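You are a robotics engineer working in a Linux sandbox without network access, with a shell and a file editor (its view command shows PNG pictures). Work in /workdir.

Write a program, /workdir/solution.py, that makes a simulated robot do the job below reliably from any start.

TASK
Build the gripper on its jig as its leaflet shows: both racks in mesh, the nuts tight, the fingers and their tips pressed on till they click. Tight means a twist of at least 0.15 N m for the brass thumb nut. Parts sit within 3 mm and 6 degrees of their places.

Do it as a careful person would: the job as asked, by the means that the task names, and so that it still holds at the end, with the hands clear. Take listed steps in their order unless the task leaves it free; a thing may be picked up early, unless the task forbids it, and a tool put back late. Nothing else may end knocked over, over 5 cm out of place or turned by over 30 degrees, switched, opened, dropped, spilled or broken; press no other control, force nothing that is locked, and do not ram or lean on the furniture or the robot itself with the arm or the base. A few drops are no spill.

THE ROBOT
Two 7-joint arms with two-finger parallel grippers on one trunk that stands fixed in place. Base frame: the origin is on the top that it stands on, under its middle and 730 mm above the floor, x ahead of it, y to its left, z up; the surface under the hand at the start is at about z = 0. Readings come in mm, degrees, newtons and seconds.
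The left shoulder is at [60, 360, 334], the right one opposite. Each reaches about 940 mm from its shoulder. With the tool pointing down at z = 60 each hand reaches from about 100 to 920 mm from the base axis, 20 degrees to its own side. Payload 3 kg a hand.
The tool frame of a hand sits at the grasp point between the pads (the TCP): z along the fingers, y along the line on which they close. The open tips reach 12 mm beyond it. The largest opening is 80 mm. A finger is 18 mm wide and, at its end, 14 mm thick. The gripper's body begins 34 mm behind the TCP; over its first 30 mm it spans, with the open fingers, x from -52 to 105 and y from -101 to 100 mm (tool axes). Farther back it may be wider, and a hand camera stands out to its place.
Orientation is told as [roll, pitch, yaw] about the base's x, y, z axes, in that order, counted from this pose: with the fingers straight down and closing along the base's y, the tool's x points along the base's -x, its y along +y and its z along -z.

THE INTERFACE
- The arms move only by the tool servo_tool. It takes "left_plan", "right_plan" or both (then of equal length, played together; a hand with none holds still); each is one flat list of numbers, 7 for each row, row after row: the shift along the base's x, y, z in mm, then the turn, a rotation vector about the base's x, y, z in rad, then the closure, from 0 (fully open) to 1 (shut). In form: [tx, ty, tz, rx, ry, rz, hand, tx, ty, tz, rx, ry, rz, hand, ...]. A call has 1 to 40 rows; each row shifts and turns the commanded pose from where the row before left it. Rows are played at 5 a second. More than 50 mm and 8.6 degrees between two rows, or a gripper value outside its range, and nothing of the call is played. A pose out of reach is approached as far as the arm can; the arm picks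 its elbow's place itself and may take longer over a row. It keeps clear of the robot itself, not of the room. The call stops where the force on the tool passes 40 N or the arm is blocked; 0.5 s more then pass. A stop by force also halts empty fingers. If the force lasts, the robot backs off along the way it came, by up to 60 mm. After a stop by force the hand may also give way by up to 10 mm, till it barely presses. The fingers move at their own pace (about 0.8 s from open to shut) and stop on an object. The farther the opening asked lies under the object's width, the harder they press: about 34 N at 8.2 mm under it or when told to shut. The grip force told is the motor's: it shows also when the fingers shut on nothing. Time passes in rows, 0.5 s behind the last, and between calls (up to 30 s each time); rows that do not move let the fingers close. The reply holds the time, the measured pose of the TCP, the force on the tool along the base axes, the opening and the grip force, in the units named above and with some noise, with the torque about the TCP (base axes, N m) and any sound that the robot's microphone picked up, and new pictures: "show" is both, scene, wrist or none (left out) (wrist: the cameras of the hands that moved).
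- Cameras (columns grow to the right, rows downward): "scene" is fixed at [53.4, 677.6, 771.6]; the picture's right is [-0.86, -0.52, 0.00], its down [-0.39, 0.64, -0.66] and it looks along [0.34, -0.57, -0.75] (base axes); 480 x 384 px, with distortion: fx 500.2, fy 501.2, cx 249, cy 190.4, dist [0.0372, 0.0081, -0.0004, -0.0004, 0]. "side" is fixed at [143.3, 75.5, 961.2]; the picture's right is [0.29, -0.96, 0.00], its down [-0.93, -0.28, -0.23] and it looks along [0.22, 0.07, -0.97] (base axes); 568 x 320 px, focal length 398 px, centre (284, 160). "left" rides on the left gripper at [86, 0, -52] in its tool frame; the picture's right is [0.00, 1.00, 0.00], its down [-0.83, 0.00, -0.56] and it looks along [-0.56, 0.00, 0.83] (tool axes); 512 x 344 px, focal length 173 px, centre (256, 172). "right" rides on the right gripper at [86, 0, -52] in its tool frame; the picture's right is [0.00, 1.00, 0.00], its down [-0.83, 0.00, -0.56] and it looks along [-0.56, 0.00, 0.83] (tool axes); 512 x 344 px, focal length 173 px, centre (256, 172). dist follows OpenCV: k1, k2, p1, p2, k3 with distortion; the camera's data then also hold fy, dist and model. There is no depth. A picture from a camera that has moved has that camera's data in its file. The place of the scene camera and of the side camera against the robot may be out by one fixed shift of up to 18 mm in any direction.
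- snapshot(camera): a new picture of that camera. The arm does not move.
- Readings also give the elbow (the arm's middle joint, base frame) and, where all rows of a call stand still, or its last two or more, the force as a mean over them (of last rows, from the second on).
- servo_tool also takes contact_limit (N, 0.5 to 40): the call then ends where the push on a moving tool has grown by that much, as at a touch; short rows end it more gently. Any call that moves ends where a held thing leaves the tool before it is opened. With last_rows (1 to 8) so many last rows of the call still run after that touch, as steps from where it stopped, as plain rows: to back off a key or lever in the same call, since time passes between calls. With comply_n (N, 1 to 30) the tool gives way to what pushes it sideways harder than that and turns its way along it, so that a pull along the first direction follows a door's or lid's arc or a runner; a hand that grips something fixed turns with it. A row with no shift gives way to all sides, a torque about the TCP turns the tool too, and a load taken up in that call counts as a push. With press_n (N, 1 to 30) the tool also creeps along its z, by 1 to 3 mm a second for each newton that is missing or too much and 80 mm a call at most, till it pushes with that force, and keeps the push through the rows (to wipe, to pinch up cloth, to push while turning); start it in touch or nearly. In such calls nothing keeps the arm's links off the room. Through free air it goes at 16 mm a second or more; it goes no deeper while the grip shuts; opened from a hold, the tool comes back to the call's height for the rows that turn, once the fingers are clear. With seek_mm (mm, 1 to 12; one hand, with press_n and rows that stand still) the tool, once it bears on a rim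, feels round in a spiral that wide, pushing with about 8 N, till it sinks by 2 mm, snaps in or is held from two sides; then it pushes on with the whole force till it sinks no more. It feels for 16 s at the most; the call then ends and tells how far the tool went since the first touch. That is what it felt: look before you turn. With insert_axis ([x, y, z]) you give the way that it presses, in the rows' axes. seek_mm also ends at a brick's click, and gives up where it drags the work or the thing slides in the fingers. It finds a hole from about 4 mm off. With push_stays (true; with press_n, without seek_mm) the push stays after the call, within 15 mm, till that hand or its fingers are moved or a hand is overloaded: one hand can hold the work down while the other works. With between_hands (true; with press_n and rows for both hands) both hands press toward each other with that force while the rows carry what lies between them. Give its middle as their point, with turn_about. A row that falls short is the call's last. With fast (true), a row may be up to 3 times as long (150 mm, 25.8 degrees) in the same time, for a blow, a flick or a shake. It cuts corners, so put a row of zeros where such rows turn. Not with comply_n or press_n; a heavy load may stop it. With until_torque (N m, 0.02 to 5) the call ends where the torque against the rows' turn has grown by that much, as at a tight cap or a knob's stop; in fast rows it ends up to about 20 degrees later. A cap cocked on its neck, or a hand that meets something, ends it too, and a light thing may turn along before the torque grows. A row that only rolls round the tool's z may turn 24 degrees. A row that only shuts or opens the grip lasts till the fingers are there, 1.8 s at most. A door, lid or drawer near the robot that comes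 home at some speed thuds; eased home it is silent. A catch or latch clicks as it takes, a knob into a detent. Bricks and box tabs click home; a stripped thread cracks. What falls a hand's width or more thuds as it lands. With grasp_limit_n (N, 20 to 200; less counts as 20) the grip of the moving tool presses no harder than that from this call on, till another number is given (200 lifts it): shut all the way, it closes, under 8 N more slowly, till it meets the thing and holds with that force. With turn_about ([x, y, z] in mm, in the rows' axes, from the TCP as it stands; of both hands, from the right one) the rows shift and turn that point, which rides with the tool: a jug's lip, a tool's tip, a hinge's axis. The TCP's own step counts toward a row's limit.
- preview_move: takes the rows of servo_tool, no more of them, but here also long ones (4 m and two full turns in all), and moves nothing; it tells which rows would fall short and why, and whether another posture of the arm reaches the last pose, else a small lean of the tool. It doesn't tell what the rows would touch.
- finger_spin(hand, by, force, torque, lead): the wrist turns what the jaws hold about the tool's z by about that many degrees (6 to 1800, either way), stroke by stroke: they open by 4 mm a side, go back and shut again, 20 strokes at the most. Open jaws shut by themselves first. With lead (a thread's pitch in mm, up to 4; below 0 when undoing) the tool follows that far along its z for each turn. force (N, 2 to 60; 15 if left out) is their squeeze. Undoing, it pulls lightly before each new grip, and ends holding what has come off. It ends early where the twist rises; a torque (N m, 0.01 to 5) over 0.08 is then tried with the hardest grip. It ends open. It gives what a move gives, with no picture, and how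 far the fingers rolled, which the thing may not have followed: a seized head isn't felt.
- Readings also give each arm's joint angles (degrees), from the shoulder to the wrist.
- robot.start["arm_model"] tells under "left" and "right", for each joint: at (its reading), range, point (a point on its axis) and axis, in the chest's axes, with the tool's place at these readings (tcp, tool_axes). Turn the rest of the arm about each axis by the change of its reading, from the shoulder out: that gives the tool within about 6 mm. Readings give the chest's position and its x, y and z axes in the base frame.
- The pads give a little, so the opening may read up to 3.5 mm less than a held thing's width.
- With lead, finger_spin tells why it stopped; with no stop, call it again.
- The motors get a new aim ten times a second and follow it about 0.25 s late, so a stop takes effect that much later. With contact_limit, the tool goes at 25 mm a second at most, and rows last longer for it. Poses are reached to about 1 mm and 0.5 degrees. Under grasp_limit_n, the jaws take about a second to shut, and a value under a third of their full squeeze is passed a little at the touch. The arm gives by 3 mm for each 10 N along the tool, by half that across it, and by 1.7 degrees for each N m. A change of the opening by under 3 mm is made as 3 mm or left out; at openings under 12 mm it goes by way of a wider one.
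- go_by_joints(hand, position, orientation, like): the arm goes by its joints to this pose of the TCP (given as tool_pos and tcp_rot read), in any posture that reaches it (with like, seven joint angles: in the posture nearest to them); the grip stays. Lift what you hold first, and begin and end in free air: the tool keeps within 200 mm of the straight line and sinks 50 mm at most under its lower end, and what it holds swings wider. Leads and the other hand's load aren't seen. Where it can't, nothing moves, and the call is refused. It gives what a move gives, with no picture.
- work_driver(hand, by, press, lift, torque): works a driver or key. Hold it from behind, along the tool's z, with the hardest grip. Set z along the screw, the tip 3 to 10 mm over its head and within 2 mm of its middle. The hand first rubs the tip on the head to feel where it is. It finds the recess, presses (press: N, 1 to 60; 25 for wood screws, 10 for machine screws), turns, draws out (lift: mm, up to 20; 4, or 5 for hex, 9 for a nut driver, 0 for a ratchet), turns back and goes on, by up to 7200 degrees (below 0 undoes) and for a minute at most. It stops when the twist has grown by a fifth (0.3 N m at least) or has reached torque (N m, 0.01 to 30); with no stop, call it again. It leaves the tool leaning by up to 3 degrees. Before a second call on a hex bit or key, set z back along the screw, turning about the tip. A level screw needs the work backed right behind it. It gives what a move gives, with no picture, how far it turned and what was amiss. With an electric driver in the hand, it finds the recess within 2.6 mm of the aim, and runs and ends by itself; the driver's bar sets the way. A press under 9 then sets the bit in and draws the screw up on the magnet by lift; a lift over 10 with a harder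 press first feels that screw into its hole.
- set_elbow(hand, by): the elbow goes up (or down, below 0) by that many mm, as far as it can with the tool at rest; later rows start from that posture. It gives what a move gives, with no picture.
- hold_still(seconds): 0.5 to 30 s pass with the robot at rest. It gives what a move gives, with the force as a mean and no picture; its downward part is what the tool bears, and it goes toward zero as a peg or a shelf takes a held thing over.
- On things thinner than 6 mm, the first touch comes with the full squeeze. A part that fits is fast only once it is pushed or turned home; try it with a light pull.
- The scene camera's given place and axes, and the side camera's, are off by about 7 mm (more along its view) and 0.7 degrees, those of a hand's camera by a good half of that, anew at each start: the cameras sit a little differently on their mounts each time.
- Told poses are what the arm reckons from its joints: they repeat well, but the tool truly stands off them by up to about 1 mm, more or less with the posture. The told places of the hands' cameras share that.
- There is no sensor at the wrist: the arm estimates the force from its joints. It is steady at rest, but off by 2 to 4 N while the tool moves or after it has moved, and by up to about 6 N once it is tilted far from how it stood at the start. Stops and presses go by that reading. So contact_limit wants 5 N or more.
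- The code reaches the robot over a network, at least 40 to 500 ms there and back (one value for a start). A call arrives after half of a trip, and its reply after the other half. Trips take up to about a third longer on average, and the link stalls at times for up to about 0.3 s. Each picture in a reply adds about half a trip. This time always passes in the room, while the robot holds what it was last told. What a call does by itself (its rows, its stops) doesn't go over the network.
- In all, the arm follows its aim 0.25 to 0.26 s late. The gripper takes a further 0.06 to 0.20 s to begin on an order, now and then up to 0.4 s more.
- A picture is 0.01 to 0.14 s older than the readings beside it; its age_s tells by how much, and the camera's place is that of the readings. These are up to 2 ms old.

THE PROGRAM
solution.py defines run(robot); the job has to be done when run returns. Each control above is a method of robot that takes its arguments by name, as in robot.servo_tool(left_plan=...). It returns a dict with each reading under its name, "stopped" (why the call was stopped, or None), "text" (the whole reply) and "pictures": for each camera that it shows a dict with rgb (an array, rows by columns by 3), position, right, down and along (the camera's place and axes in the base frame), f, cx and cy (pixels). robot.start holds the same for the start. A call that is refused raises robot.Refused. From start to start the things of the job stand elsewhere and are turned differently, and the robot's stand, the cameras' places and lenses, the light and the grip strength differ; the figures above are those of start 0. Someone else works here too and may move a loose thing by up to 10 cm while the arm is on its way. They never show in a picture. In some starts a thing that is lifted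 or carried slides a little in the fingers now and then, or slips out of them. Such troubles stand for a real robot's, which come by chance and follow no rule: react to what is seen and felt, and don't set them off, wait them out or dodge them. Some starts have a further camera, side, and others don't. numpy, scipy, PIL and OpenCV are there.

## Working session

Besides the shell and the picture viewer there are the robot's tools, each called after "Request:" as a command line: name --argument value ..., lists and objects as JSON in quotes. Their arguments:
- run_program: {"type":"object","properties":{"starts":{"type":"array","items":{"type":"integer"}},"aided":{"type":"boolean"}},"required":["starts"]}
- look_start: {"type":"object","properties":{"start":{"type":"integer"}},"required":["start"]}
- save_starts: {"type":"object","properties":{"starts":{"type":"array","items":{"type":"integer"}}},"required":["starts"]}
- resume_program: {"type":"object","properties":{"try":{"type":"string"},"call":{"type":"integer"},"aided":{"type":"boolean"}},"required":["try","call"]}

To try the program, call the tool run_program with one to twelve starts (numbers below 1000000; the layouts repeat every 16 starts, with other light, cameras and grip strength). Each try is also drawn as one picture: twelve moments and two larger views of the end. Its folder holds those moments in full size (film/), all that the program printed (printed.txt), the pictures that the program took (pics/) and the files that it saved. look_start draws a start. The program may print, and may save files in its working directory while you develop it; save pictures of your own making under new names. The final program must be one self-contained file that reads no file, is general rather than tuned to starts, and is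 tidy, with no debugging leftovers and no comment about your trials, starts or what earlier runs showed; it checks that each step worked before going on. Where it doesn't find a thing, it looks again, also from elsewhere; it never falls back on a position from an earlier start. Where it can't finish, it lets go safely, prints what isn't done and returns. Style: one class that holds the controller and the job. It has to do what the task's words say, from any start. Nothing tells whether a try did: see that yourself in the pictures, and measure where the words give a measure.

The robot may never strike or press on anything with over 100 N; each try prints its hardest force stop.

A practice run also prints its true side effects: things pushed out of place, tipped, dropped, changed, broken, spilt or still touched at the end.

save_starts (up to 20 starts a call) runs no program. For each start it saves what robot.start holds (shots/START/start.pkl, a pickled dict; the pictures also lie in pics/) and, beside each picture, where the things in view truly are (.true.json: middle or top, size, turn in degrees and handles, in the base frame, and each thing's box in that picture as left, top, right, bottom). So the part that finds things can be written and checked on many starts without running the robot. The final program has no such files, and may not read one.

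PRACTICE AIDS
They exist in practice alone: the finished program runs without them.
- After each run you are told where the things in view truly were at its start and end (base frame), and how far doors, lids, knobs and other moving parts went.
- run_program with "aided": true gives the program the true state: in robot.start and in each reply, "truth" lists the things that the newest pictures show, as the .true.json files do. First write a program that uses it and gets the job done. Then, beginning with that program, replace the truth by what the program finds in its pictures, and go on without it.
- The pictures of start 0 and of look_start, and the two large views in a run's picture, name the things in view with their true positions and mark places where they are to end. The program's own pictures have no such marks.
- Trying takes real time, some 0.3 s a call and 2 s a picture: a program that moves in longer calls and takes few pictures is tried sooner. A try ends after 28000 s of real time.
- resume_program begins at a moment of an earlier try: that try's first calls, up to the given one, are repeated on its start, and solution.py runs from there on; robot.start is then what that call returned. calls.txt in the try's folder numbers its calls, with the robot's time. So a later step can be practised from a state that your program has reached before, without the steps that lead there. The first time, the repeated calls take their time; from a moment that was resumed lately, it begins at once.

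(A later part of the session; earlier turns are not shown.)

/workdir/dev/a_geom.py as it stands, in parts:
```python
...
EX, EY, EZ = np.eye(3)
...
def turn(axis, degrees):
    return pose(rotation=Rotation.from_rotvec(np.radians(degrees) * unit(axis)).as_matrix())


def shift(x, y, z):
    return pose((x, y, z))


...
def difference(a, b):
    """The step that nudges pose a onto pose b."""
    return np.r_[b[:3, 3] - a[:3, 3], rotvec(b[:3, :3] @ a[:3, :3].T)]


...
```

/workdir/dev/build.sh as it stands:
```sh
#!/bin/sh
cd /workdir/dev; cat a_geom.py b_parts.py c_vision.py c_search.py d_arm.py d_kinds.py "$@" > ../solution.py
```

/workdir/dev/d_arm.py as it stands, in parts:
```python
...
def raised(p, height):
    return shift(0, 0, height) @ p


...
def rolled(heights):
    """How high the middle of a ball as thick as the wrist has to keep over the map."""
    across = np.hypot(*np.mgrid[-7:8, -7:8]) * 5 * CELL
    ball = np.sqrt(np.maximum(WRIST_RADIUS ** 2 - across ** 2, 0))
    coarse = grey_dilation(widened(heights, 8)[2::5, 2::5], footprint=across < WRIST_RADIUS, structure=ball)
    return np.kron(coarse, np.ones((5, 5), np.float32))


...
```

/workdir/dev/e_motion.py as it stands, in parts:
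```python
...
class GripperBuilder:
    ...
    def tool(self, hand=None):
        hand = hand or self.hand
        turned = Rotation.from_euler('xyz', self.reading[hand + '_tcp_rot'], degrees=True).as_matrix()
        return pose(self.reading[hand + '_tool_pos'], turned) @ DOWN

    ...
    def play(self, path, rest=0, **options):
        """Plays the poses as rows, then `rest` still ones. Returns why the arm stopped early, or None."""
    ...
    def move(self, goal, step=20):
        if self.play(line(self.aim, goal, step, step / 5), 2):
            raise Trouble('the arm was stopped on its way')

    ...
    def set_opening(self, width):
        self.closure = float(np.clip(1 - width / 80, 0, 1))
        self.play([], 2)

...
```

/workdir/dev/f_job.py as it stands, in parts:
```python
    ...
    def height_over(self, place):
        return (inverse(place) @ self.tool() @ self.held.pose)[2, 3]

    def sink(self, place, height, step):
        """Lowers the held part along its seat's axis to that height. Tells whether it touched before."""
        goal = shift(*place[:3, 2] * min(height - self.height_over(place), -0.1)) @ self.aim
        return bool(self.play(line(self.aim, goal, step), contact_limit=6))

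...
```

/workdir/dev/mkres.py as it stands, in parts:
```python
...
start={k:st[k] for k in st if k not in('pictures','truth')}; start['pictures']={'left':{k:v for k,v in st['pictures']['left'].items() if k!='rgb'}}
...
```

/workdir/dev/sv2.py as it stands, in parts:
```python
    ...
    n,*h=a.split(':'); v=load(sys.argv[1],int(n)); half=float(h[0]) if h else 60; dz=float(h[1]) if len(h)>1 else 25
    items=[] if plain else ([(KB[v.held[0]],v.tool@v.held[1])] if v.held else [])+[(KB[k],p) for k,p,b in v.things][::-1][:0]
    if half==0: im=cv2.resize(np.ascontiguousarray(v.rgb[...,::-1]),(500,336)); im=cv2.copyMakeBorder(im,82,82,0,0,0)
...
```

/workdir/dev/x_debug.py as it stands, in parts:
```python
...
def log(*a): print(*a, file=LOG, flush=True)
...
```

```bash
cd /workdir; grep -v "^   #" runs/017_start37/log.txt | cut -c1-220
```

```text
    sink (3, 1.2) True at [ 0.8 -0.6  6.7 -0.5 -0.5 59.7]
([364.0, 125.0, 95.0], 90.0, 0)
twist 160 [0.0, -0.01, 0.0, 0.05, 0.07, 0.13, 0.11] grip 28.3 ([364.0, 125.0, 95.0], -70.0, 0)
twist 160 [0.02, 0.03, -0.03, 0.0, 0.03, 0.04, 0.03] grip 27.9 ([364.0, 125.0, 94.0], 128.0, 0)
twist 160 [0.02, -0.04, 0.0, -0.11, 0.06, -0.03, 0.02] grip 27.7 ([364.0, 125.0, 94.0], -30.0, 0)
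twist 160 [-0.03, 0.03, -0.02, 0.04, 0.07, 0.07, 0.05] grip 27.7 ([364.0, 125.0, 93.0], 170.0, 0)
twist 160 [0.06, 0.08, 0.02, -0.05, -0.09, 0.03, 0.0] grip 27.6 ([364.0, 125.0, 93.0], 8.0, 0)
twist 160 [0.06, 0.12, -0.02, 0.07, 0.01, -0.03, -0.03] grip 27.5 ([364.0, 125.0, 92.0], -147.0, 0)
twist 160 [0.0, 0.01, 0.0, 0.06, -0.02, 0.09, 0.11] grip 28.0 ([364.0, 125.0, 92.0], 53.0, 0)
twist 160 [0.04, 0.04, 0.04, -0.06, 0.03, -0.03, 0.02] grip 28.3 ([364.0, 125.0, 92.0], -108.0, 0)
twist 160 [0.03, 0.04, 0.06, -0.04, 0.01, -0.03, 0.02] grip 28.1 ([364.0, 125.0, 91.0], 94.0, 0)
twist 160 [0.02, 0.04, 0.04, 0.02, 0.01, 0.0, 0.0] grip 28.6 ([364.0, 125.0, 91.0], -66.0, 0)
twist 160 [0.02, 0.02, -0.03, 0.11, 0.08, 0.11, 0.12] grip 27.8 ([364.0, 125.0, 90.0], 134.0, 0)
twist 160 [0.01, 0.01, 0.1, 0.0, -0.05, 0.09, 0.05] grip 28.0 ([364.0, 125.0, 90.0], -26.0, 0)
twist 160 [0.09, 0.06, 0.07, -0.01, 0.02, 0.13, 0.12] grip 28.4 ([364.0, 125.0, 89.0], 177.0, 0)
twist 160 [0.08, 0.07, 0.11, 0.05, 0.04, 0.04, 0.08] grip 28.4 ([364.0, 125.0, 89.0], 65.0, 0)
twist 160 [0.01, -0.01, -0.01, -0.08, 0.05, 0.07, 0.03] grip 27.8 ([364.0, 125.0, 89.0], 46.0, 0)
twist 160 [0.05, 0.07, 0.03, -0.06, -0.09, 0.14, 0.06] grip 28.3 ([364.0, 125.0, 89.0], 39.0, 0)
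twist 160 [0.0, -0.05, 0.13, 0.0, -0.02, 0.06, 0.05] grip 28.5 ([364.0, 125.0, 89.0], 35.0, 0)
twist 160 [0.01, -0.14, 0.11, -0.04, 0.03, -0.06, -0.05] grip 28.5 ([364.0, 125.0, 89.0], 33.0, 0)
twist -40 [-0.07, -0.11, 0.08, -0.07, 0.03, 0.05, 0.0] grip 27.5 ([364.0, 125.0, 89.0], 64.0, 0)
twist 40 [-0.02, -0.04, 0.03, 0.05, -0.06, 0.03, 0.01] grip 27.9 ([364.0, 125.0, 89.0], 55.0, 0)
twist 40 [0.01, 0.06, -0.01, 0.0, 0.0, 0.06, 0.02] grip 28.2 ([364.0, 125.0, 89.0], 50.0, 0)
```

```bash
cd /workdir/dev; cat > y1.py <<'E'
def mom(B): return B.reading[B.hand + '_moment'][2]
def nut(B):
    B.robot.snapshot(camera=B.hand); t = min((t for t in B.robot.truth if 'nut' in t['name']), key=lambda t: np.linalg.norm(t['centre'] - B.tool()[:3, 3])); return t
def stroke(B, start, step, total=72, **k):
    B.move(start, 40); B.set_opening(0)
    r = B.play([start @ turn(EZ, step * (i + 1)) for i in range(int(total / abs(step)))], **k); m = mom(B); rolled = -np.degrees(difference(start, B.tool())[5])
    B.aim = B.tool(); B.set_opening(26); B.move(start, 40)
    log('stroke z', start[2, 3].round(), step, k, bool(r), 'rolled', rolled.round(), 'm', m, 'nut', nut(B)['yaw'])
def experiment(B):
    place = B.built['jig'].pose @ shift(0, 33, 81)
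    if np.linalg.norm(place[:2, 3] - B.tool()[:2, 3]) > 20: place = B.built['jig'].pose @ shift(0, -33, 81)
    base = B.aim
    B.sink(place, 3, 1.2); log(nut(B))
    z0 = B.tool()[2, 3] - B.height_over(place); B.held = None
    for i in range(16):
        s = shift(0, 0, z0 + max(1.5, 6 - i * .5) - base[2, 3]) @ base
        B.play([s @ turn(EZ, 20 * (7 - j)) for j in range(8)] if i else [s]); B.set_opening(0); B.play([s @ turn(EZ, 20 * (j + 1)) for j in range(7)]); B.set_opening(26)
    B.move(s, 40); log(nut(B)['yaw'], 'closing axis', s[:3, 1])
    a = np.degrees(np.arctan2(s[0, 1], s[1, 1])); a = (a + 90) % 180 - 90
    s = s @ turn(EZ, -a - 36); log(s[:3, 1], (s @ turn(EZ, 72))[:3, 1])
    for step in (4, 4, 4, 23.9, 23.9, 23.9): stroke(B, s, step)
    d = raised(s, -8)
    for step in (4, 4, 4, 23.9, 23.9, 23.9): stroke(B, d, step)
    for t in (0.15, 0.2, 0.25, 0.3, 0.15, 0.2, 0.25, 0.3): stroke(B, d, 8, until_torque=t)
E
python mkres.py 015_start37 73 y1.py
```

```text
(no output)
```

Request:
resume_program --try "015_start37" --call 362 --aided true

```text
start 37: the program ran to its end; ended at 917 s after 189 calls; force stops 0; side effects: none; picture: runs/018_start37/film.png
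truly, at the start (base frame, mm): gear motor middle [361.0, 255.0, 32.0], turned 136.0 degrees; motor housing middle [502.0, 408.0, 18.0], turned 63.0 degrees; rack guide middle [221.0, 247.0, 7.0], turned 162.0 degrees; brass pinion middle [95.0, 48.0, 12.0], turned -18.0 degrees; slotted cover middle [482.0, -45.0, 15.0], turned -90.0 degrees; toothed rack middle [484.0, 164.0, 16.0], turned 33.0 degrees; toothed rack middle [90.0, -22.0, 16.0], turned -174.0 degrees; brass thumb nut middle [225.0, -8.0, 8.0], turned 53.0 degrees; gripper finger middle [309.0, -189.0, 6.0], turned -15.0 degrees; rubber fingertip middle [205.0, 49.0, 8.0], turned -129.0 degrees; brass thumb nut middle [397.0, 358.0, 8.0], turned -144.0 degrees; gripper finger middle [394.0, -119.0, 6.0], turned -91.0 degrees; rubber fingertip middle [301.0, 86.0, 8.0], turned 153.0 degrees; gripper leaflet middle [646.0, 125.0, 133.0], turned -90.0 degrees; idler wheel middle [487.0, -280.0, 6.0], turned -90.0 degrees; motor bridge middle [367.0, -265.0, 5.0], turned -90.0 degrees
truly, at the end (base frame, mm): motor housing middle [396.0, 124.0, 44.0], turned 90.0 degrees; rack guide middle [398.0, 125.0, 68.0], turned 91.0 degrees; brass pinion middle [396.0, 125.0, 77.0], turned -90.0 degrees; slotted cover middle [396.0, 125.0, 78.0], turned -89.0 degrees; toothed rack middle [411.0, 111.0, 81.0], turned 91.0 degrees; toothed rack middle [383.0, 141.0, 81.0], turned -89.0 degrees; brass thumb nut middle [364.0, 125.0, 89.0], turned 43.0 degrees; gripper finger middle [309.0, -189.0, 6.0], turned -15.0 degrees; rubber fingertip middle [205.0, 49.0, 8.0], turned -129.0 degrees; brass thumb nut middle [397.0, 358.0, 8.0], turned -144.0 degrees; gripper finger middle [394.0, -119.0, 6.0], turned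 -91.0 degrees; rubber fingertip middle [301.0, 86.0, 8.0], turned 153.0 degrees; gripper leaflet middle [646.0, 125.0, 133.0], turned -90.0 degrees; turntable base middle [407.0, -545.0, 48.0], turned -90.0 degrees; black knurled nut middle [257.0, -540.0, 8.0], turned -90.0 degrees; drive roller middle [257.0, -485.0, 7.0], turned -90.0 degrees
```

```bash
cd /workdir; grep -v "^   #" runs/018_start37/log.txt | cut -c1-320
```

```text
    sink (3, 1.2) True at [ 0.7 -0.6  6.5 -0.4 -0.3 59.7]
{'name': 'brass thumb nut', 'centre': [364.0, 125.0, 95.0], 'size': [20.0, 20.0, 16.0], 'yaw': 88.0, 'tilt': 0, 'foot_top_z': [87.0, 103.0]}
61.0 closing axis [0.5 0.9 0. ]
[-0.6  0.8  0. ] [0.6 0.8 0. ]
stroke z 104.0 4 {} False rolled 72.0 m 0.17 nut 47.0
stroke z 104.0 4 {} False rolled 72.0 m 0.03 nut 46.0
stroke z 104.0 4 {} False rolled 72.0 m 0.15 nut 47.0
stroke z 104.0 23.9 {} False rolled 72.0 m 0.12 nut 46.0
stroke z 104.0 23.9 {} False rolled 72.0 m 0.16 nut 44.0
stroke z 104.0 23.9 {} False rolled 72.0 m 0.07 nut 43.0
stroke z 96.0 4 {} False rolled 72.0 m 0.13 nut 39.0
stroke z 96.0 4 {} False rolled 72.0 m 0.0 nut 39.0
stroke z 96.0 4 {} False rolled 72.0 m -0.04 nut 38.0
stroke z 96.0 23.9 {} False rolled 72.0 m 0.0 nut 40.0
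stroke z 96.0 23.9 {} False rolled 71.0 m 0.08 nut 47.0
stroke z 96.0 23.9 {} False rolled 72.0 m -0.04 nut 49.0
stroke z 96.0 8 {'until_torque': 0.15} True rolled 2.0 m 0.1 nut 49.0
stroke z 96.0 8 {'until_torque': 0.2} True rolled 20.0 m 0.11 nut 49.0
stroke z 96.0 8 {'until_torque': 0.25} False rolled 72.0 m 0.1 nut 49.0
stroke z 96.0 8 {'until_torque': 0.3} False rolled 72.0 m -0.01 nut 49.0
stroke z 96.0 8 {'until_torque': 0.15} True rolled 3.0 m 0.01 nut 49.0
stroke z 96.0 8 {'until_torque': 0.2} True rolled 7.0 m 0.13 nut 49.0
stroke z 96.0 8 {'until_torque': 0.25} False rolled 72.0 m 0.1 nut 49.0
stroke z 96.0 8 {'until_torque': 0.3} False rolled 72.0 m 0.02 nut 43.0
```

```bash
cd /workdir/dev; cat > y1.py <<'E'
def mom(B): return B.reading[B.hand + '_moment'][2]
def nut(B):
    B.robot.snapshot(camera=B.hand); t = min((t for t in B.robot.truth if 'nut' in t['name']), key=lambda t: np.linalg.norm(t['centre'] - B.tool()[:3, 3])); return t['yaw']
def stroke(B, start, step, total=240, **k):
    B.set_opening(0); y = [nut(B)]
    path = [start @ turn(EZ, step * (i + 1)) for i in range(int(total / abs(step)))]
    r = B.play(path, **k); y.append(nut(B)); F = B.reading[B.hand + '_ft_force']
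    B.set_opening(30); y.append(nut(B)); B.play(path[::-1][::int(23.9 / step)] + [start], 1); y.append(nut(B))
    log('stroke', step, k, r, y, F)
def experiment(B):
    place = B.built['jig'].pose @ shift(0, 33, 81)
    if np.linalg.norm(place[:2, 3] - B.tool()[:2, 3]) > 20: place = B.built['jig'].pose @ shift(0, -33, 81)
    base = B.aim; log(B.reading['text'])
    B.sink(place, 3, 1.2)
    z0 = B.tool()[2, 3] - B.height_over(place); B.held = None
    for i in range(15):
        s = shift(0, 0, z0 + max(1.5, 6 - i * .5) - base[2, 3]) @ base
        B.play([s @ turn(EZ, 20 * (7 - j)) for j in range(8)] if i else [s]); B.set_opening(0); B.play([s @ turn(EZ, 20 * (j + 1)) for j in range(7)]); B.set_opening(30)
    s = s @ turn(EZ, -80)
    B.move(s, 40); log(B.reading['text'])
    B.set_opening(0)
    for i in range(16):
        a = B.aim; r = B.play([a @ turn(EZ, 5 * (j + 1)) for j in range(3)]); log('fine', nut(B), mom(B))
    B.set_opening(30); B.move(s, 40)
    for step in (6, 6, 23.9, 23.9, 12, 12, 3, 3): stroke(B, s, step)
E
python mkres.py 015_start37 73 y1.py
```

```text
(no output)
```

Request:
resume_program --try "015_start37" --call 362 --aided true

```text
start 37: the program ran to its end; ended at 866 s after 164 calls; force stops 0; side effects: none; picture: runs/019_start37/film.png
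truly, at the start (base frame, mm): gear motor middle [361.0, 255.0, 32.0], turned 136.0 degrees; motor housing middle [502.0, 408.0, 18.0], turned 63.0 degrees; rack guide middle [221.0, 247.0, 7.0], turned 162.0 degrees; brass pinion middle [95.0, 48.0, 12.0], turned -18.0 degrees; slotted cover middle [482.0, -45.0, 15.0], turned -90.0 degrees; toothed rack middle [484.0, 164.0, 16.0], turned 33.0 degrees; toothed rack middle [90.0, -22.0, 16.0], turned -174.0 degrees; brass thumb nut middle [225.0, -8.0, 8.0], turned 53.0 degrees; gripper finger middle [309.0, -189.0, 6.0], turned -15.0 degrees; rubber fingertip middle [205.0, 49.0, 8.0], turned -129.0 degrees; brass thumb nut middle [397.0, 358.0, 8.0], turned -144.0 degrees; gripper finger middle [394.0, -119.0, 6.0], turned -91.0 degrees; rubber fingertip middle [301.0, 86.0, 8.0], turned 153.0 degrees; gripper leaflet middle [646.0, 125.0, 133.0], turned -90.0 degrees; idler wheel middle [487.0, -280.0, 6.0], turned -90.0 degrees; motor bridge middle [367.0, -265.0, 5.0], turned -90.0 degrees
truly, at the end (base frame, mm): motor housing middle [396.0, 124.0, 44.0], turned 90.0 degrees; rack guide middle [397.0, 125.0, 68.0], turned 91.0 degrees; brass pinion middle [396.0, 125.0, 77.0], turned -99.0 degrees; slotted cover middle [396.0, 125.0, 78.0], turned -89.0 degrees; toothed rack middle [411.0, 108.0, 81.0], turned 91.0 degrees; toothed rack middle [383.0, 142.0, 81.0], turned -89.0 degrees; brass thumb nut middle [364.0, 125.0, 89.0], turned 14.0 degrees; gripper finger middle [309.0, -189.0, 6.0], turned -15.0 degrees; rubber fingertip middle [205.0, 49.0, 8.0], turned -129.0 degrees; gripper finger middle [394.0, -119.0, 6.0], turned -91.0 degrees; rubber fingertip middle [301.0, 86.0, 8.0], turned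 153.0 degrees; gripper leaflet middle [646.0, 125.0, 133.0], turned -90.0 degrees; turntable base middle [407.0, -545.0, 48.0], turned -90.0 degrees; black knurled nut middle [257.0, -540.0, 8.0], turned -90.0 degrees; drive roller middle [257.0, -485.0, 7.0], turned -90.0 degrees; black knurled nut middle [257.0, -595.0, 8.0], turned -90.0 degrees
```

```bash
cd /workdir; grep  "^fine" runs/019_start37/log.txt | tr '\n' ' '; grep  "^stroke\|allow" runs/019_start37/log.txt | cut -c1-320
```

```text
fine 150.0 -0.02 fine 150.0 -0.02 fine 150.0 -0.01 fine 150.0 -0.03 fine 150.0 -0.02 fine 150.0 -0.03 fine 150.0 -0.06 fine 150.0 0.02 fine 150.0 0.05 fine 150.0 0.02 fine 150.0 0.01 fine 150.0 0.03 fine 150.0 -0.01 fine 150.0 -0.01 fine 149.0 -0.02 fine 149.0 0.01 left joints allow a turn about the tool's z of: [0.0, -330.0]
stroke 6 {} None [150.0, 150.0, 149.0, 149.0] [-2.7, 2.5, -1.5]
stroke 6 {} None [149.0, 38.0, 43.0, 46.0] [-5.4, 3.9, 2.0]
stroke 23.9 {} None [46.0, 28.0, 29.0, 34.0] [-3.5, 2.8, -0.5]
stroke 23.9 {} None [37.0, 21.0, 22.0, 24.0] [-2.0, -1.5, -1.0]
stroke 12 {} None [24.0, 15.0, 17.0, 23.0] [-2.7, 1.4, -0.4]
stroke 12 {} None [23.0, 16.0, 16.0, 18.0] [-3.7, 3.6, 2.7]
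stroke 3 {} None [19.0, 14.0, 15.0, 17.0] [-2.4, -0.9, -5.8]
stroke 3 {} None [18.0, 13.0, 13.0, 14.0] [-1.4, -1.7, -4.1]
```

```bash
cd /workdir/dev; sed -i 's/+\[(KB\[k\],p) for k,p,b in v.things\]\[::-1\]\[:0\]/+[(KB[k],p) for k,p,b in v.things if k in os.environ.get("K","").split(",")]/' sv2.py; K=rack,finger python sv2.py 015_start32 82:45:35 84:45:35 85:45:35 86:45:50 95:45:35 96:45:50
```

```text
(no output)
```

View /workdir/v/a.png

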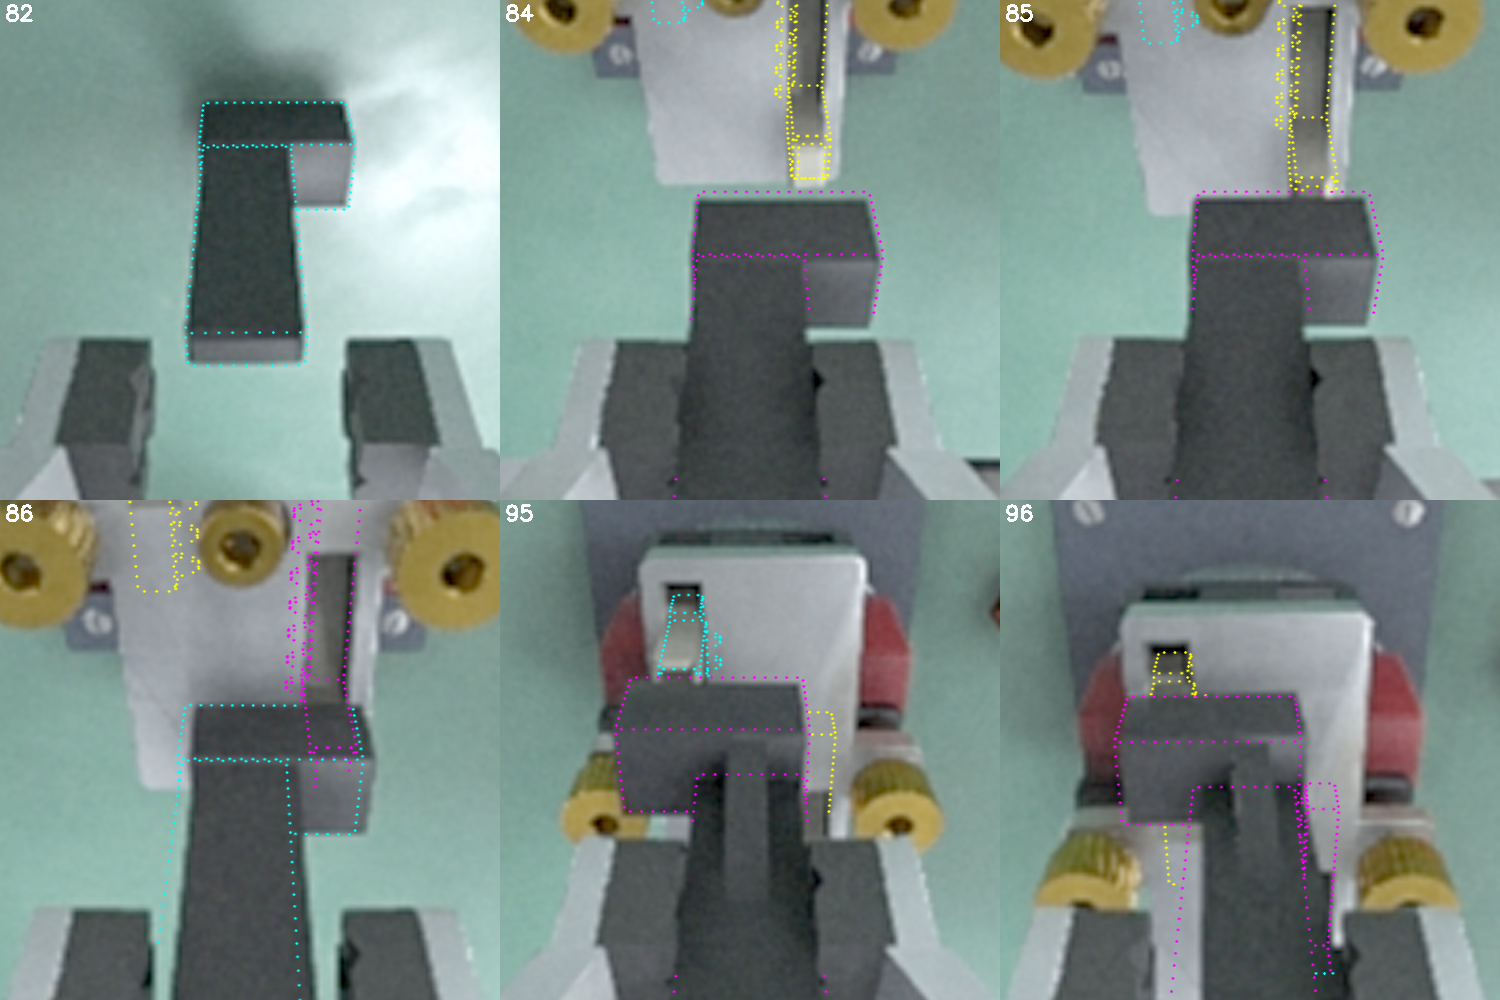

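```bash
cd /workdir; ls -la v | head -40; ls runs/00[3-9]*/ runs/010*/ | head -80 | tr '\n' ' '
```

```text
total 8988
drwxr-xr-x 2 agent agent    4096 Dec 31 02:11 .
drwxr-xr-x 8 agent agent    4096 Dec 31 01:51 ..
-rw-r--r-- 1 agent agent 1570984 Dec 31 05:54 a.png
-rw-r--r-- 1 agent agent  811722 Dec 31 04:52 b.png
-rw-r--r-- 1 agent agent  433424 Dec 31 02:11 c.png
-rw-r--r-- 1 agent agent 1694772 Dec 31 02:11 d.png
-rw-r--r-- 1 agent agent 2325950 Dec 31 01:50 scene0.png
-rw-r--r-- 1 agent agent 2350779 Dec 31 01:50 scene1.png
runs/003_start0/: all.pkl all.png calls.txt film film.png p0_124.pkl p0_124.png p0_22.pkl p0_22.png p0_226.pkl p0_226.png p0_328.pkl p0_328.png p1_124.pkl p1_124.png p1_22.pkl p1_22.png p1_226.pkl p1_226.png p1_328.pkl p1_328.png p2_124.pkl p2_124.png p2_22.pkl p2_22.png p2_226.pkl p2_226.png p2_328.pkl p2_328.png pics printed.txt solution.py  runs/004_start0/: calls.txt film film.png finger_-30.pkl finger_-30.png finger_-90.pkl finger_-90.png finger_30.pkl finger_30.png finger_90.pkl finger_90.png guide_-30.pkl guide_-30.png guide_-90.pkl guide_-90.png housing_-30.pkl housing_-30.png housing_-90.pkl housing_-90.png housing_30.pkl housing_30.png housing_90.pkl housing_90.png jig_-30.pkl jig_-30.png jig_-90.pkl jig_-90.png jig_30.pkl jig_30.png jig_90.pkl jig_90.png nut_-30.pkl nut_-30.png nut_-90.pkl nut_-90.png nut_30.pkl nut_30.png nut_90.pkl nut_90.png p0_124.pkl p0_124.png p0_22.pkl p0_22.png p0_226.pkl p0_226.png 
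```

```bash
cd /workdir/dev; wc -l *.py; cat build.sh; ls ../runs | tail -30
```

```text
   163 a_geom.py
    48 b_parts.py
    30 base.py
   144 c_search.py
   136 c_vision.py
   184 d_arm.py
    96 d_kinds.py
   296 e_motion.py
   388 f_job.py
    27 lab.py
     7 m1.py
    11 m10.py
    12 m11.py
     8 m12.py
    20 m13.py
    27 m14.py
    15 m2.py
    14 m3.py
    10 m4.py
    13 m5.py
    20 m6.py
    10 m7.py
    15 m8.py
    11 m9.py
    98 meas.py
    20 mkres.py
    28 mods.py
    12 mont.py
    11 s1.py
     7 sv.py
    17 sv2.py
     5 t1.py
    30 t2.py
    16 t3.py
    15 t4.py
    23 t5.py
    27 t6.py
    15 t7.py
    14 t8.py
    35 x_collect.py
    77 x_debug.py
    21 x_probe.py
    18 x_resume.py
    15 x_survey.py
    25 y1.py
  2234 total
#!/bin/sh
cd /workdir/dev; cat a_geom.py b_parts.py c_vision.py c_search.py d_arm.py d_kinds.py "$@" > ../solution.py
003_start0
004_start0
005_start0
006_start6
007_start0
008_start0
009_start0
010_start0
011_start16
012_start17
012_start18
012_start19
012_start20
012_start21
012_start22
012_start23
012_start24
013_start25
013_start26
013_start27
013_start29
014_start18
015_start32
015_start34
015_start36
015_start37
016_start37
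017_start37
018_start37
019_start37
```

```bash
cd /workdir/dev; cat a_geom.py b_parts.py
```

```text
from contextlib import suppress
from functools import lru_cache
from itertools import chain, product
from types import SimpleNamespace

import cv2
import numpy as np
from scipy.linalg import block_diag
from scipy.ndimage import grey_dilation
from scipy.spatial import ConvexHull
from scipy.spatial.transform import Rotation

EX, EY, EZ = np.eye(3)


# ---------------------------------------------------------------- poses (4 x 4, mm)

def pose(position=(0, 0, 0), rotation=np.eye(3)):
    result = np.eye(4)
    result[:3, :3], result[:3, 3] = rotation, position
    return result


def turn(axis, degrees):
    return pose(rotation=Rotation.from_rotvec(np.radians(degrees) * unit(axis)).as_matrix())


def shift(x, y, z):
    return pose((x, y, z))


def inverse(p):
    return pose(-p[:3, :3].T @ p[:3, 3], p[:3, :3].T)


def apply(p, points):
    return np.asarray(points, float) @ p[:3, :3].T + p[:3, 3]


def unit(v):
    v = np.asarray(v, float)
    return v / (np.linalg.norm(v, axis=-1, keepdims=True) + 1e-12)


def rotvec(matrix):
    return Rotation.from_matrix(matrix[:3, :3]).as_rotvec()


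def nudged(p, step):
    """The pose shifted by step[:3] and turned about its own origin by step[3:], in outer axes."""
    return pose(p[:3, 3] + step[:3], Rotation.from_rotvec(step[3:]).as_matrix() @ p[:3, :3])


def difference(a, b):
    """The step that nudges pose a onto pose b."""
    return np.r_[b[:3, 3] - a[:3, 3], rotvec(b[:3, :3] @ a[:3, :3].T)]


# ---------------------------------------------------------------- solids

def prism(outline, z0, z1, top=None, cut=False):
    low = np.c_[outline, np.full(len(outline), z0)].astype(float)
    high = np.c_[outline if top is None else top, np.full(len(outline), z1)].astype(float)
    edges = [(ring[i - 1], ring[i]) for ring in (low, high) for i in range(len(ring))]
    return SimpleNamespace(corners=np.r_[low, high], edges=edges + list(zip(low, high)), cut=cut, round=None)


def rectangle(x0, x1, y0, y1):
    return [(x0, y0), (x1, y0), (x1, y1), (x0, y1)]


def box(x0, x1, y0, y1, z0, z1, cut=False):
    return prism(rectangle(x0, x1, y0, y1), z0, z1, cut=cut)


def rod(x, y, radius, z0, z1, top=None, cut=False):
    top = radius if top is None else top
    angles = np.linspace(0, 2 * np.pi, 16 if radius < 15 else 40, endpoint=False)
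    circle = np.c_[np.cos(angles), np.sin(angles)]
    solid = prism([x, y] + radius * circle, z0, z1, [x, y] + top * circle, cut)
    solid.edges, solid.round = [], (x, y, radius, top, z0, z1)
    return solid


def edgeless(solid):
    """The solid as a stand-in for something ragged: it takes up room, but has no edges to look for."""
    solid.edges, solid.round = [], None
    return solid


def edge_samples(solids, spacing):
    points, tangents = [], []
    for solid in solids:
        for a, b in solid.edges:
            count = max(1, int(np.linalg.norm(b - a) / spacing + 0.3))
            points += [a + (b - a) * (i + 0.5) / count for i in range(count)]
            tangents += [unit(b - a)] * count
        if solid.round:
            x, y, r0, r1, z0, z1 = solid.round
            for radius, z in ((r0, z0), (r1, z1)):
                for a in np.linspace(0, 2 * np.pi, 4 * max(2, int(1.6 * radius / spacing + 0.4)), endpoint=False):
                    points.append([x + radius * np.cos(a), y + radius * np.sin(a), z])
                    tangents.append([-np.sin(a), np.cos(a), 0])
    return np.array(points), np.array(tangents)


def body(solids, spacing=2.0):
    """A rigid body made of convex solids, some of them cut out, with points along its creases."""
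    planes = [np.unique(np.round(ConvexHull(s.corners).equations, 5), axis=0) for s in solids]
    for plane, solid in zip(planes, solids):
        plane[:, 3] -= 0.02 if solid.cut else 0.005
    corners = np.concatenate([s.corners for s in solids if not s.cut])
    b = SimpleNamespace(planes=np.concatenate(planes), first=np.cumsum([0] + [len(p) for p in planes[:-1]]),
                        cut=np.array([s.cut for s in solids]), hull=corners[ConvexHull(corners).vertices],
                        rounds=[s.round for s in solids if s.round and not s.cut], spacing=spacing, solids=solids,
                        pieces=[(plane, s.corners) for plane, s in zip(planes, solids) if not s.cut])
    b.alone = [(b, np.eye(4))]
    b.middle = (corners.min(0) + corners.max(0)) / 2
    b.radius = np.linalg.norm(corners - b.middle, axis=1).max()
    points, tangents = edge_samples(solids, spacing)
    across = unit(np.cross(tangents, np.where(np.abs(tangents[:, 2:]) > 0.9, EX, EZ)))
    other = np.cross(tangents, across)
    filled = sum(depth_outside(b, points + 0.45 * (np.cos(a) * across + np.sin(a) * other)) < 0
                 for a in (np.arange(12) + 0.5) * np.pi / 6)
    b.crease = filled % 6 > 0
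    b.points, b.tangents = points[b.crease], tangents[b.crease]
    return b


def depth_outside(b, points):
    """Roughly the signed distance of points from a body, never more than the true one."""
    each = np.maximum.reduceat(points @ b.planes[:, :3].T + b.planes[:, 3], b.first, axis=1)
    distance = each[:, ~b.cut].min(1)
    return np.maximum(distance, -each[:, b.cut].min(1)) if b.cut.any() else distance


def first_hit(b, eye, rays):
    """How far along each ray (as a multiple of it) the body begins; inf where it is missed."""
    slope = rays @ b.planes[:, :3].T
    slope[np.abs(slope) < 1e-9] = 1e-9
    t = -(b.planes[:, :3] @ eye + b.planes[:, 3]) / slope
    enter = np.maximum.reduceat(np.where(slope < 0, t, 0), b.first, axis=1)
    leave = np.minimum.reduceat(np.where(slope > 0, t, np.inf), b.first, axis=1)
    hit = enter[:, ~b.cut]
    for k in np.flatnonzero(b.cut):
        hit = np.where((hit >= enter[:, k, None]) & (hit < leave[:, k, None]), leave[:, k, None], hit)
    return np.where(hit < leave[:, ~b.cut], hit, np.inf).min(1)


def outline_of_rounds(b, eye):
    points, tangents = [np.zeros((0, 3))], [np.zeros((0, 3))]
    for x, y, r0, r1, z0, z1 in b.rounds:
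        offset = eye[:2] - [x, y]
        count = int((z1 - z0) / b.spacing)
        reach = (r0 + (r1 - r0) * (eye[2] - z0) / (z1 - z0)) / (np.linalg.norm(offset) + 1e-9)
        if count and abs(reach) < 0.9:
            along = (np.arange(count)[:, None] + 0.5) / count
            for side in (-1, 1):
                a = np.arctan2(offset[1], offset[0]) + side * np.arccos(reach)
                low, high = (np.array([x + r * np.cos(a), y + r * np.sin(a), z]) for r, z in ((r0, z0), (r1, z1)))
                points.append(low + along * (high - low))
                tangents.append(np.tile(unit(high - low), (count, 1)))
    return np.concatenate(points), np.concatenate(tangents)


# ---------------------------------------------------------------- the robot's and the bench's shapes (mm)

SIDES = {'left': 1, 'right': -1}
DOWN = pose(rotation=np.diag([-1.0, 1, -1]))
FINGER_BOXES = [((-9, 0, -6), (9, 14.5, 12)), ((-10.5, 4, -16), (10.5, 21, -6)), ((-10.5, 4, -36), (10.5, 27, -16))]
HAND_BOXES = [((-27, -103, -50), (27, 103, -32.5)), ((-53, -103, -128), (35, 103, -43)),
              ((69, -18, -85), (101, 18, -49)), ((35, -12, -128), (106, 12, -58))]
WRIST_RADIUS = 62
JAW = body([box(-10, 10, -0.5, 16, -7, 13),
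            prism(rectangle(-11.5, 11.5, 10, 30), -24, -6, rectangle(-10.5, 10.5, 5, 18)),
            box(-11.5, 11.5, 4, 30, -40, -22)], 50)
PALM = body([box(-30, 30, -110, 110, -90, -32)], 200)
FOOT = np.array([(-90, -70), (60, -97), (110, -55), (132, 0), (110, 55), (60, 97), (-90, 70)])
TRUNK = body([rod(10, 0, 52, 0, 62), box(-110, 74, -29, 29, 85, 130), rod(5, 0, 24, 130, 700)]
             + [solid for y in (-360, 360) for solid in (rod(60, y, 72, 0, 400), prism(FOOT + [0, y], 0, 25))], 500)
LEAFLET = body([prism(rectangle(0, 193, -210, 210), 0, 262, rectangle(183, 193, -210, 210))], 12)
NEIGHBOUR = body([box(-500, 500, -900, -440, 0, 110), box(150, 500, -900, -430, 0, 265)], 2000)
BLOCK_HEIGHT = 12
CELL, MAP_CORNER, MAP_SIZE = 2.0, np.array([-200.0, -800]), (560, 880)

JIG = body([box(-70, 70, -55, 55, 0, 7.8), rod(0, 0, 44.3, 7.8, 26), rod(0, 0, 13.05, 20, 26, cut=True)]
           + [rod(0, y, 2.85, 26, 90.5) for y in (-33, 33)]
           + [rod(x, y, 4, 7.8, 8.2) for x in (-59.5, 59.5) for y in (-44.5, 44.5)], 3)


# ---------------------------------------------------------------- the parts, each with its origin at its foot

PITCH = 2 * np.pi
BOTH = (-1, 1)
MOTOR = body([rod(0, 0, 12, 0, 24.8), rod(0, 0, 12.45, 24.8, 39.3), rod(0, 0, 3, 39.3, 62.5)])
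HOUSING = body([box(-23.3, 23.3, -40.2, 40.2, 0, 35), rod(0, 0, 13.2, 0, 35, cut=True)]
               + [rod(0, 33 * s, 3.43, 0, 35, cut=True) for s in BOTH], 2.5)
GUIDE = body([box(-57.9, 57.9, -23.5, 23.5, 0, 4), box(-9, 9, -40.5, 40.5, 0, 4), rod(0, 0, 3.5, 0, 4, cut=True)]
             + [solid for s in BOTH for solid in (box(-57.9, 57.9, *sorted((19.7 * s, 23.5 * s)), 4, 13.4),
                                                  box(*sorted((15 * s, 57.9 * s)), -7.6, 7.6, 4, 13.4),
                                                  rod(0, 33 * s, 7.75, 4, 14), rod(0, 33 * s, 3.46, 0, 14, cut=True))], 3)
PINION = body([edgeless(rod(0, 0, 10.5, 0, 9.3)), rod(0, 0, 7.05, 9, 23.6), rod(0, 0, 3.2, 9, 23.6, cut=True)], 1.6)
RACK = body([box(-28.3, 28.3, -5.5, 1.35, 0, 9.5), box(-26.4, -14.3, -5.45, 2.7, 9.5, 30.4),
             prism(rectangle(-26.4, -14.3, -5.45, 2.7), 30.4, 31.7, rectangle(-25.2, -15.5, -4.25, 1.5))]
            + [prism(np.array([(-2.2, 1.35), (-0.8, 5.5), (0.8, 5.5), (2.2, 1.35)]) + [i * PITCH, 0], 4, 5.7) for i in range(-3, 5)])
COVER = body([box(-57.9, 57.9, -23.45, 23.45, 0, 6), box(-9, 9, -40.8, 40.8, 0, 6), rod(0, 0, 7.7, 0, 6, cut=True)]
             + [solid for s in BOTH for solid in (box(*sorted((4.4 * s, 52.75 * s)), *sorted((10.5 * s, 19.5 * s)), 0, 6, True),
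                                                  rod(0, 33 * s, 3.25, 0, 6, cut=True))], 3)
NUT = body([rod(0, 0, 7, 0, 3.3), rod(0, 0, 9.85, 3.3, 15.9), rod(0, 0, 3.25, 0, 15.9, cut=True)], 1.6)
FINGER = body([box(-9, 9, -24.8, 7.4, 0, 15.9), box(-8.55, -0.55, -24, -5.9, 15.9, 61.3), box(-6.3, 6.3, -4.3, 4.3, 0, 13, True)])
TIP = body([box(-6.7, 6.7, -12.1, 12.1, 0.2, 21.7), box(-4.35, 4.35, -9.35, 9.35, 0, 17, True)], 1.6)
```

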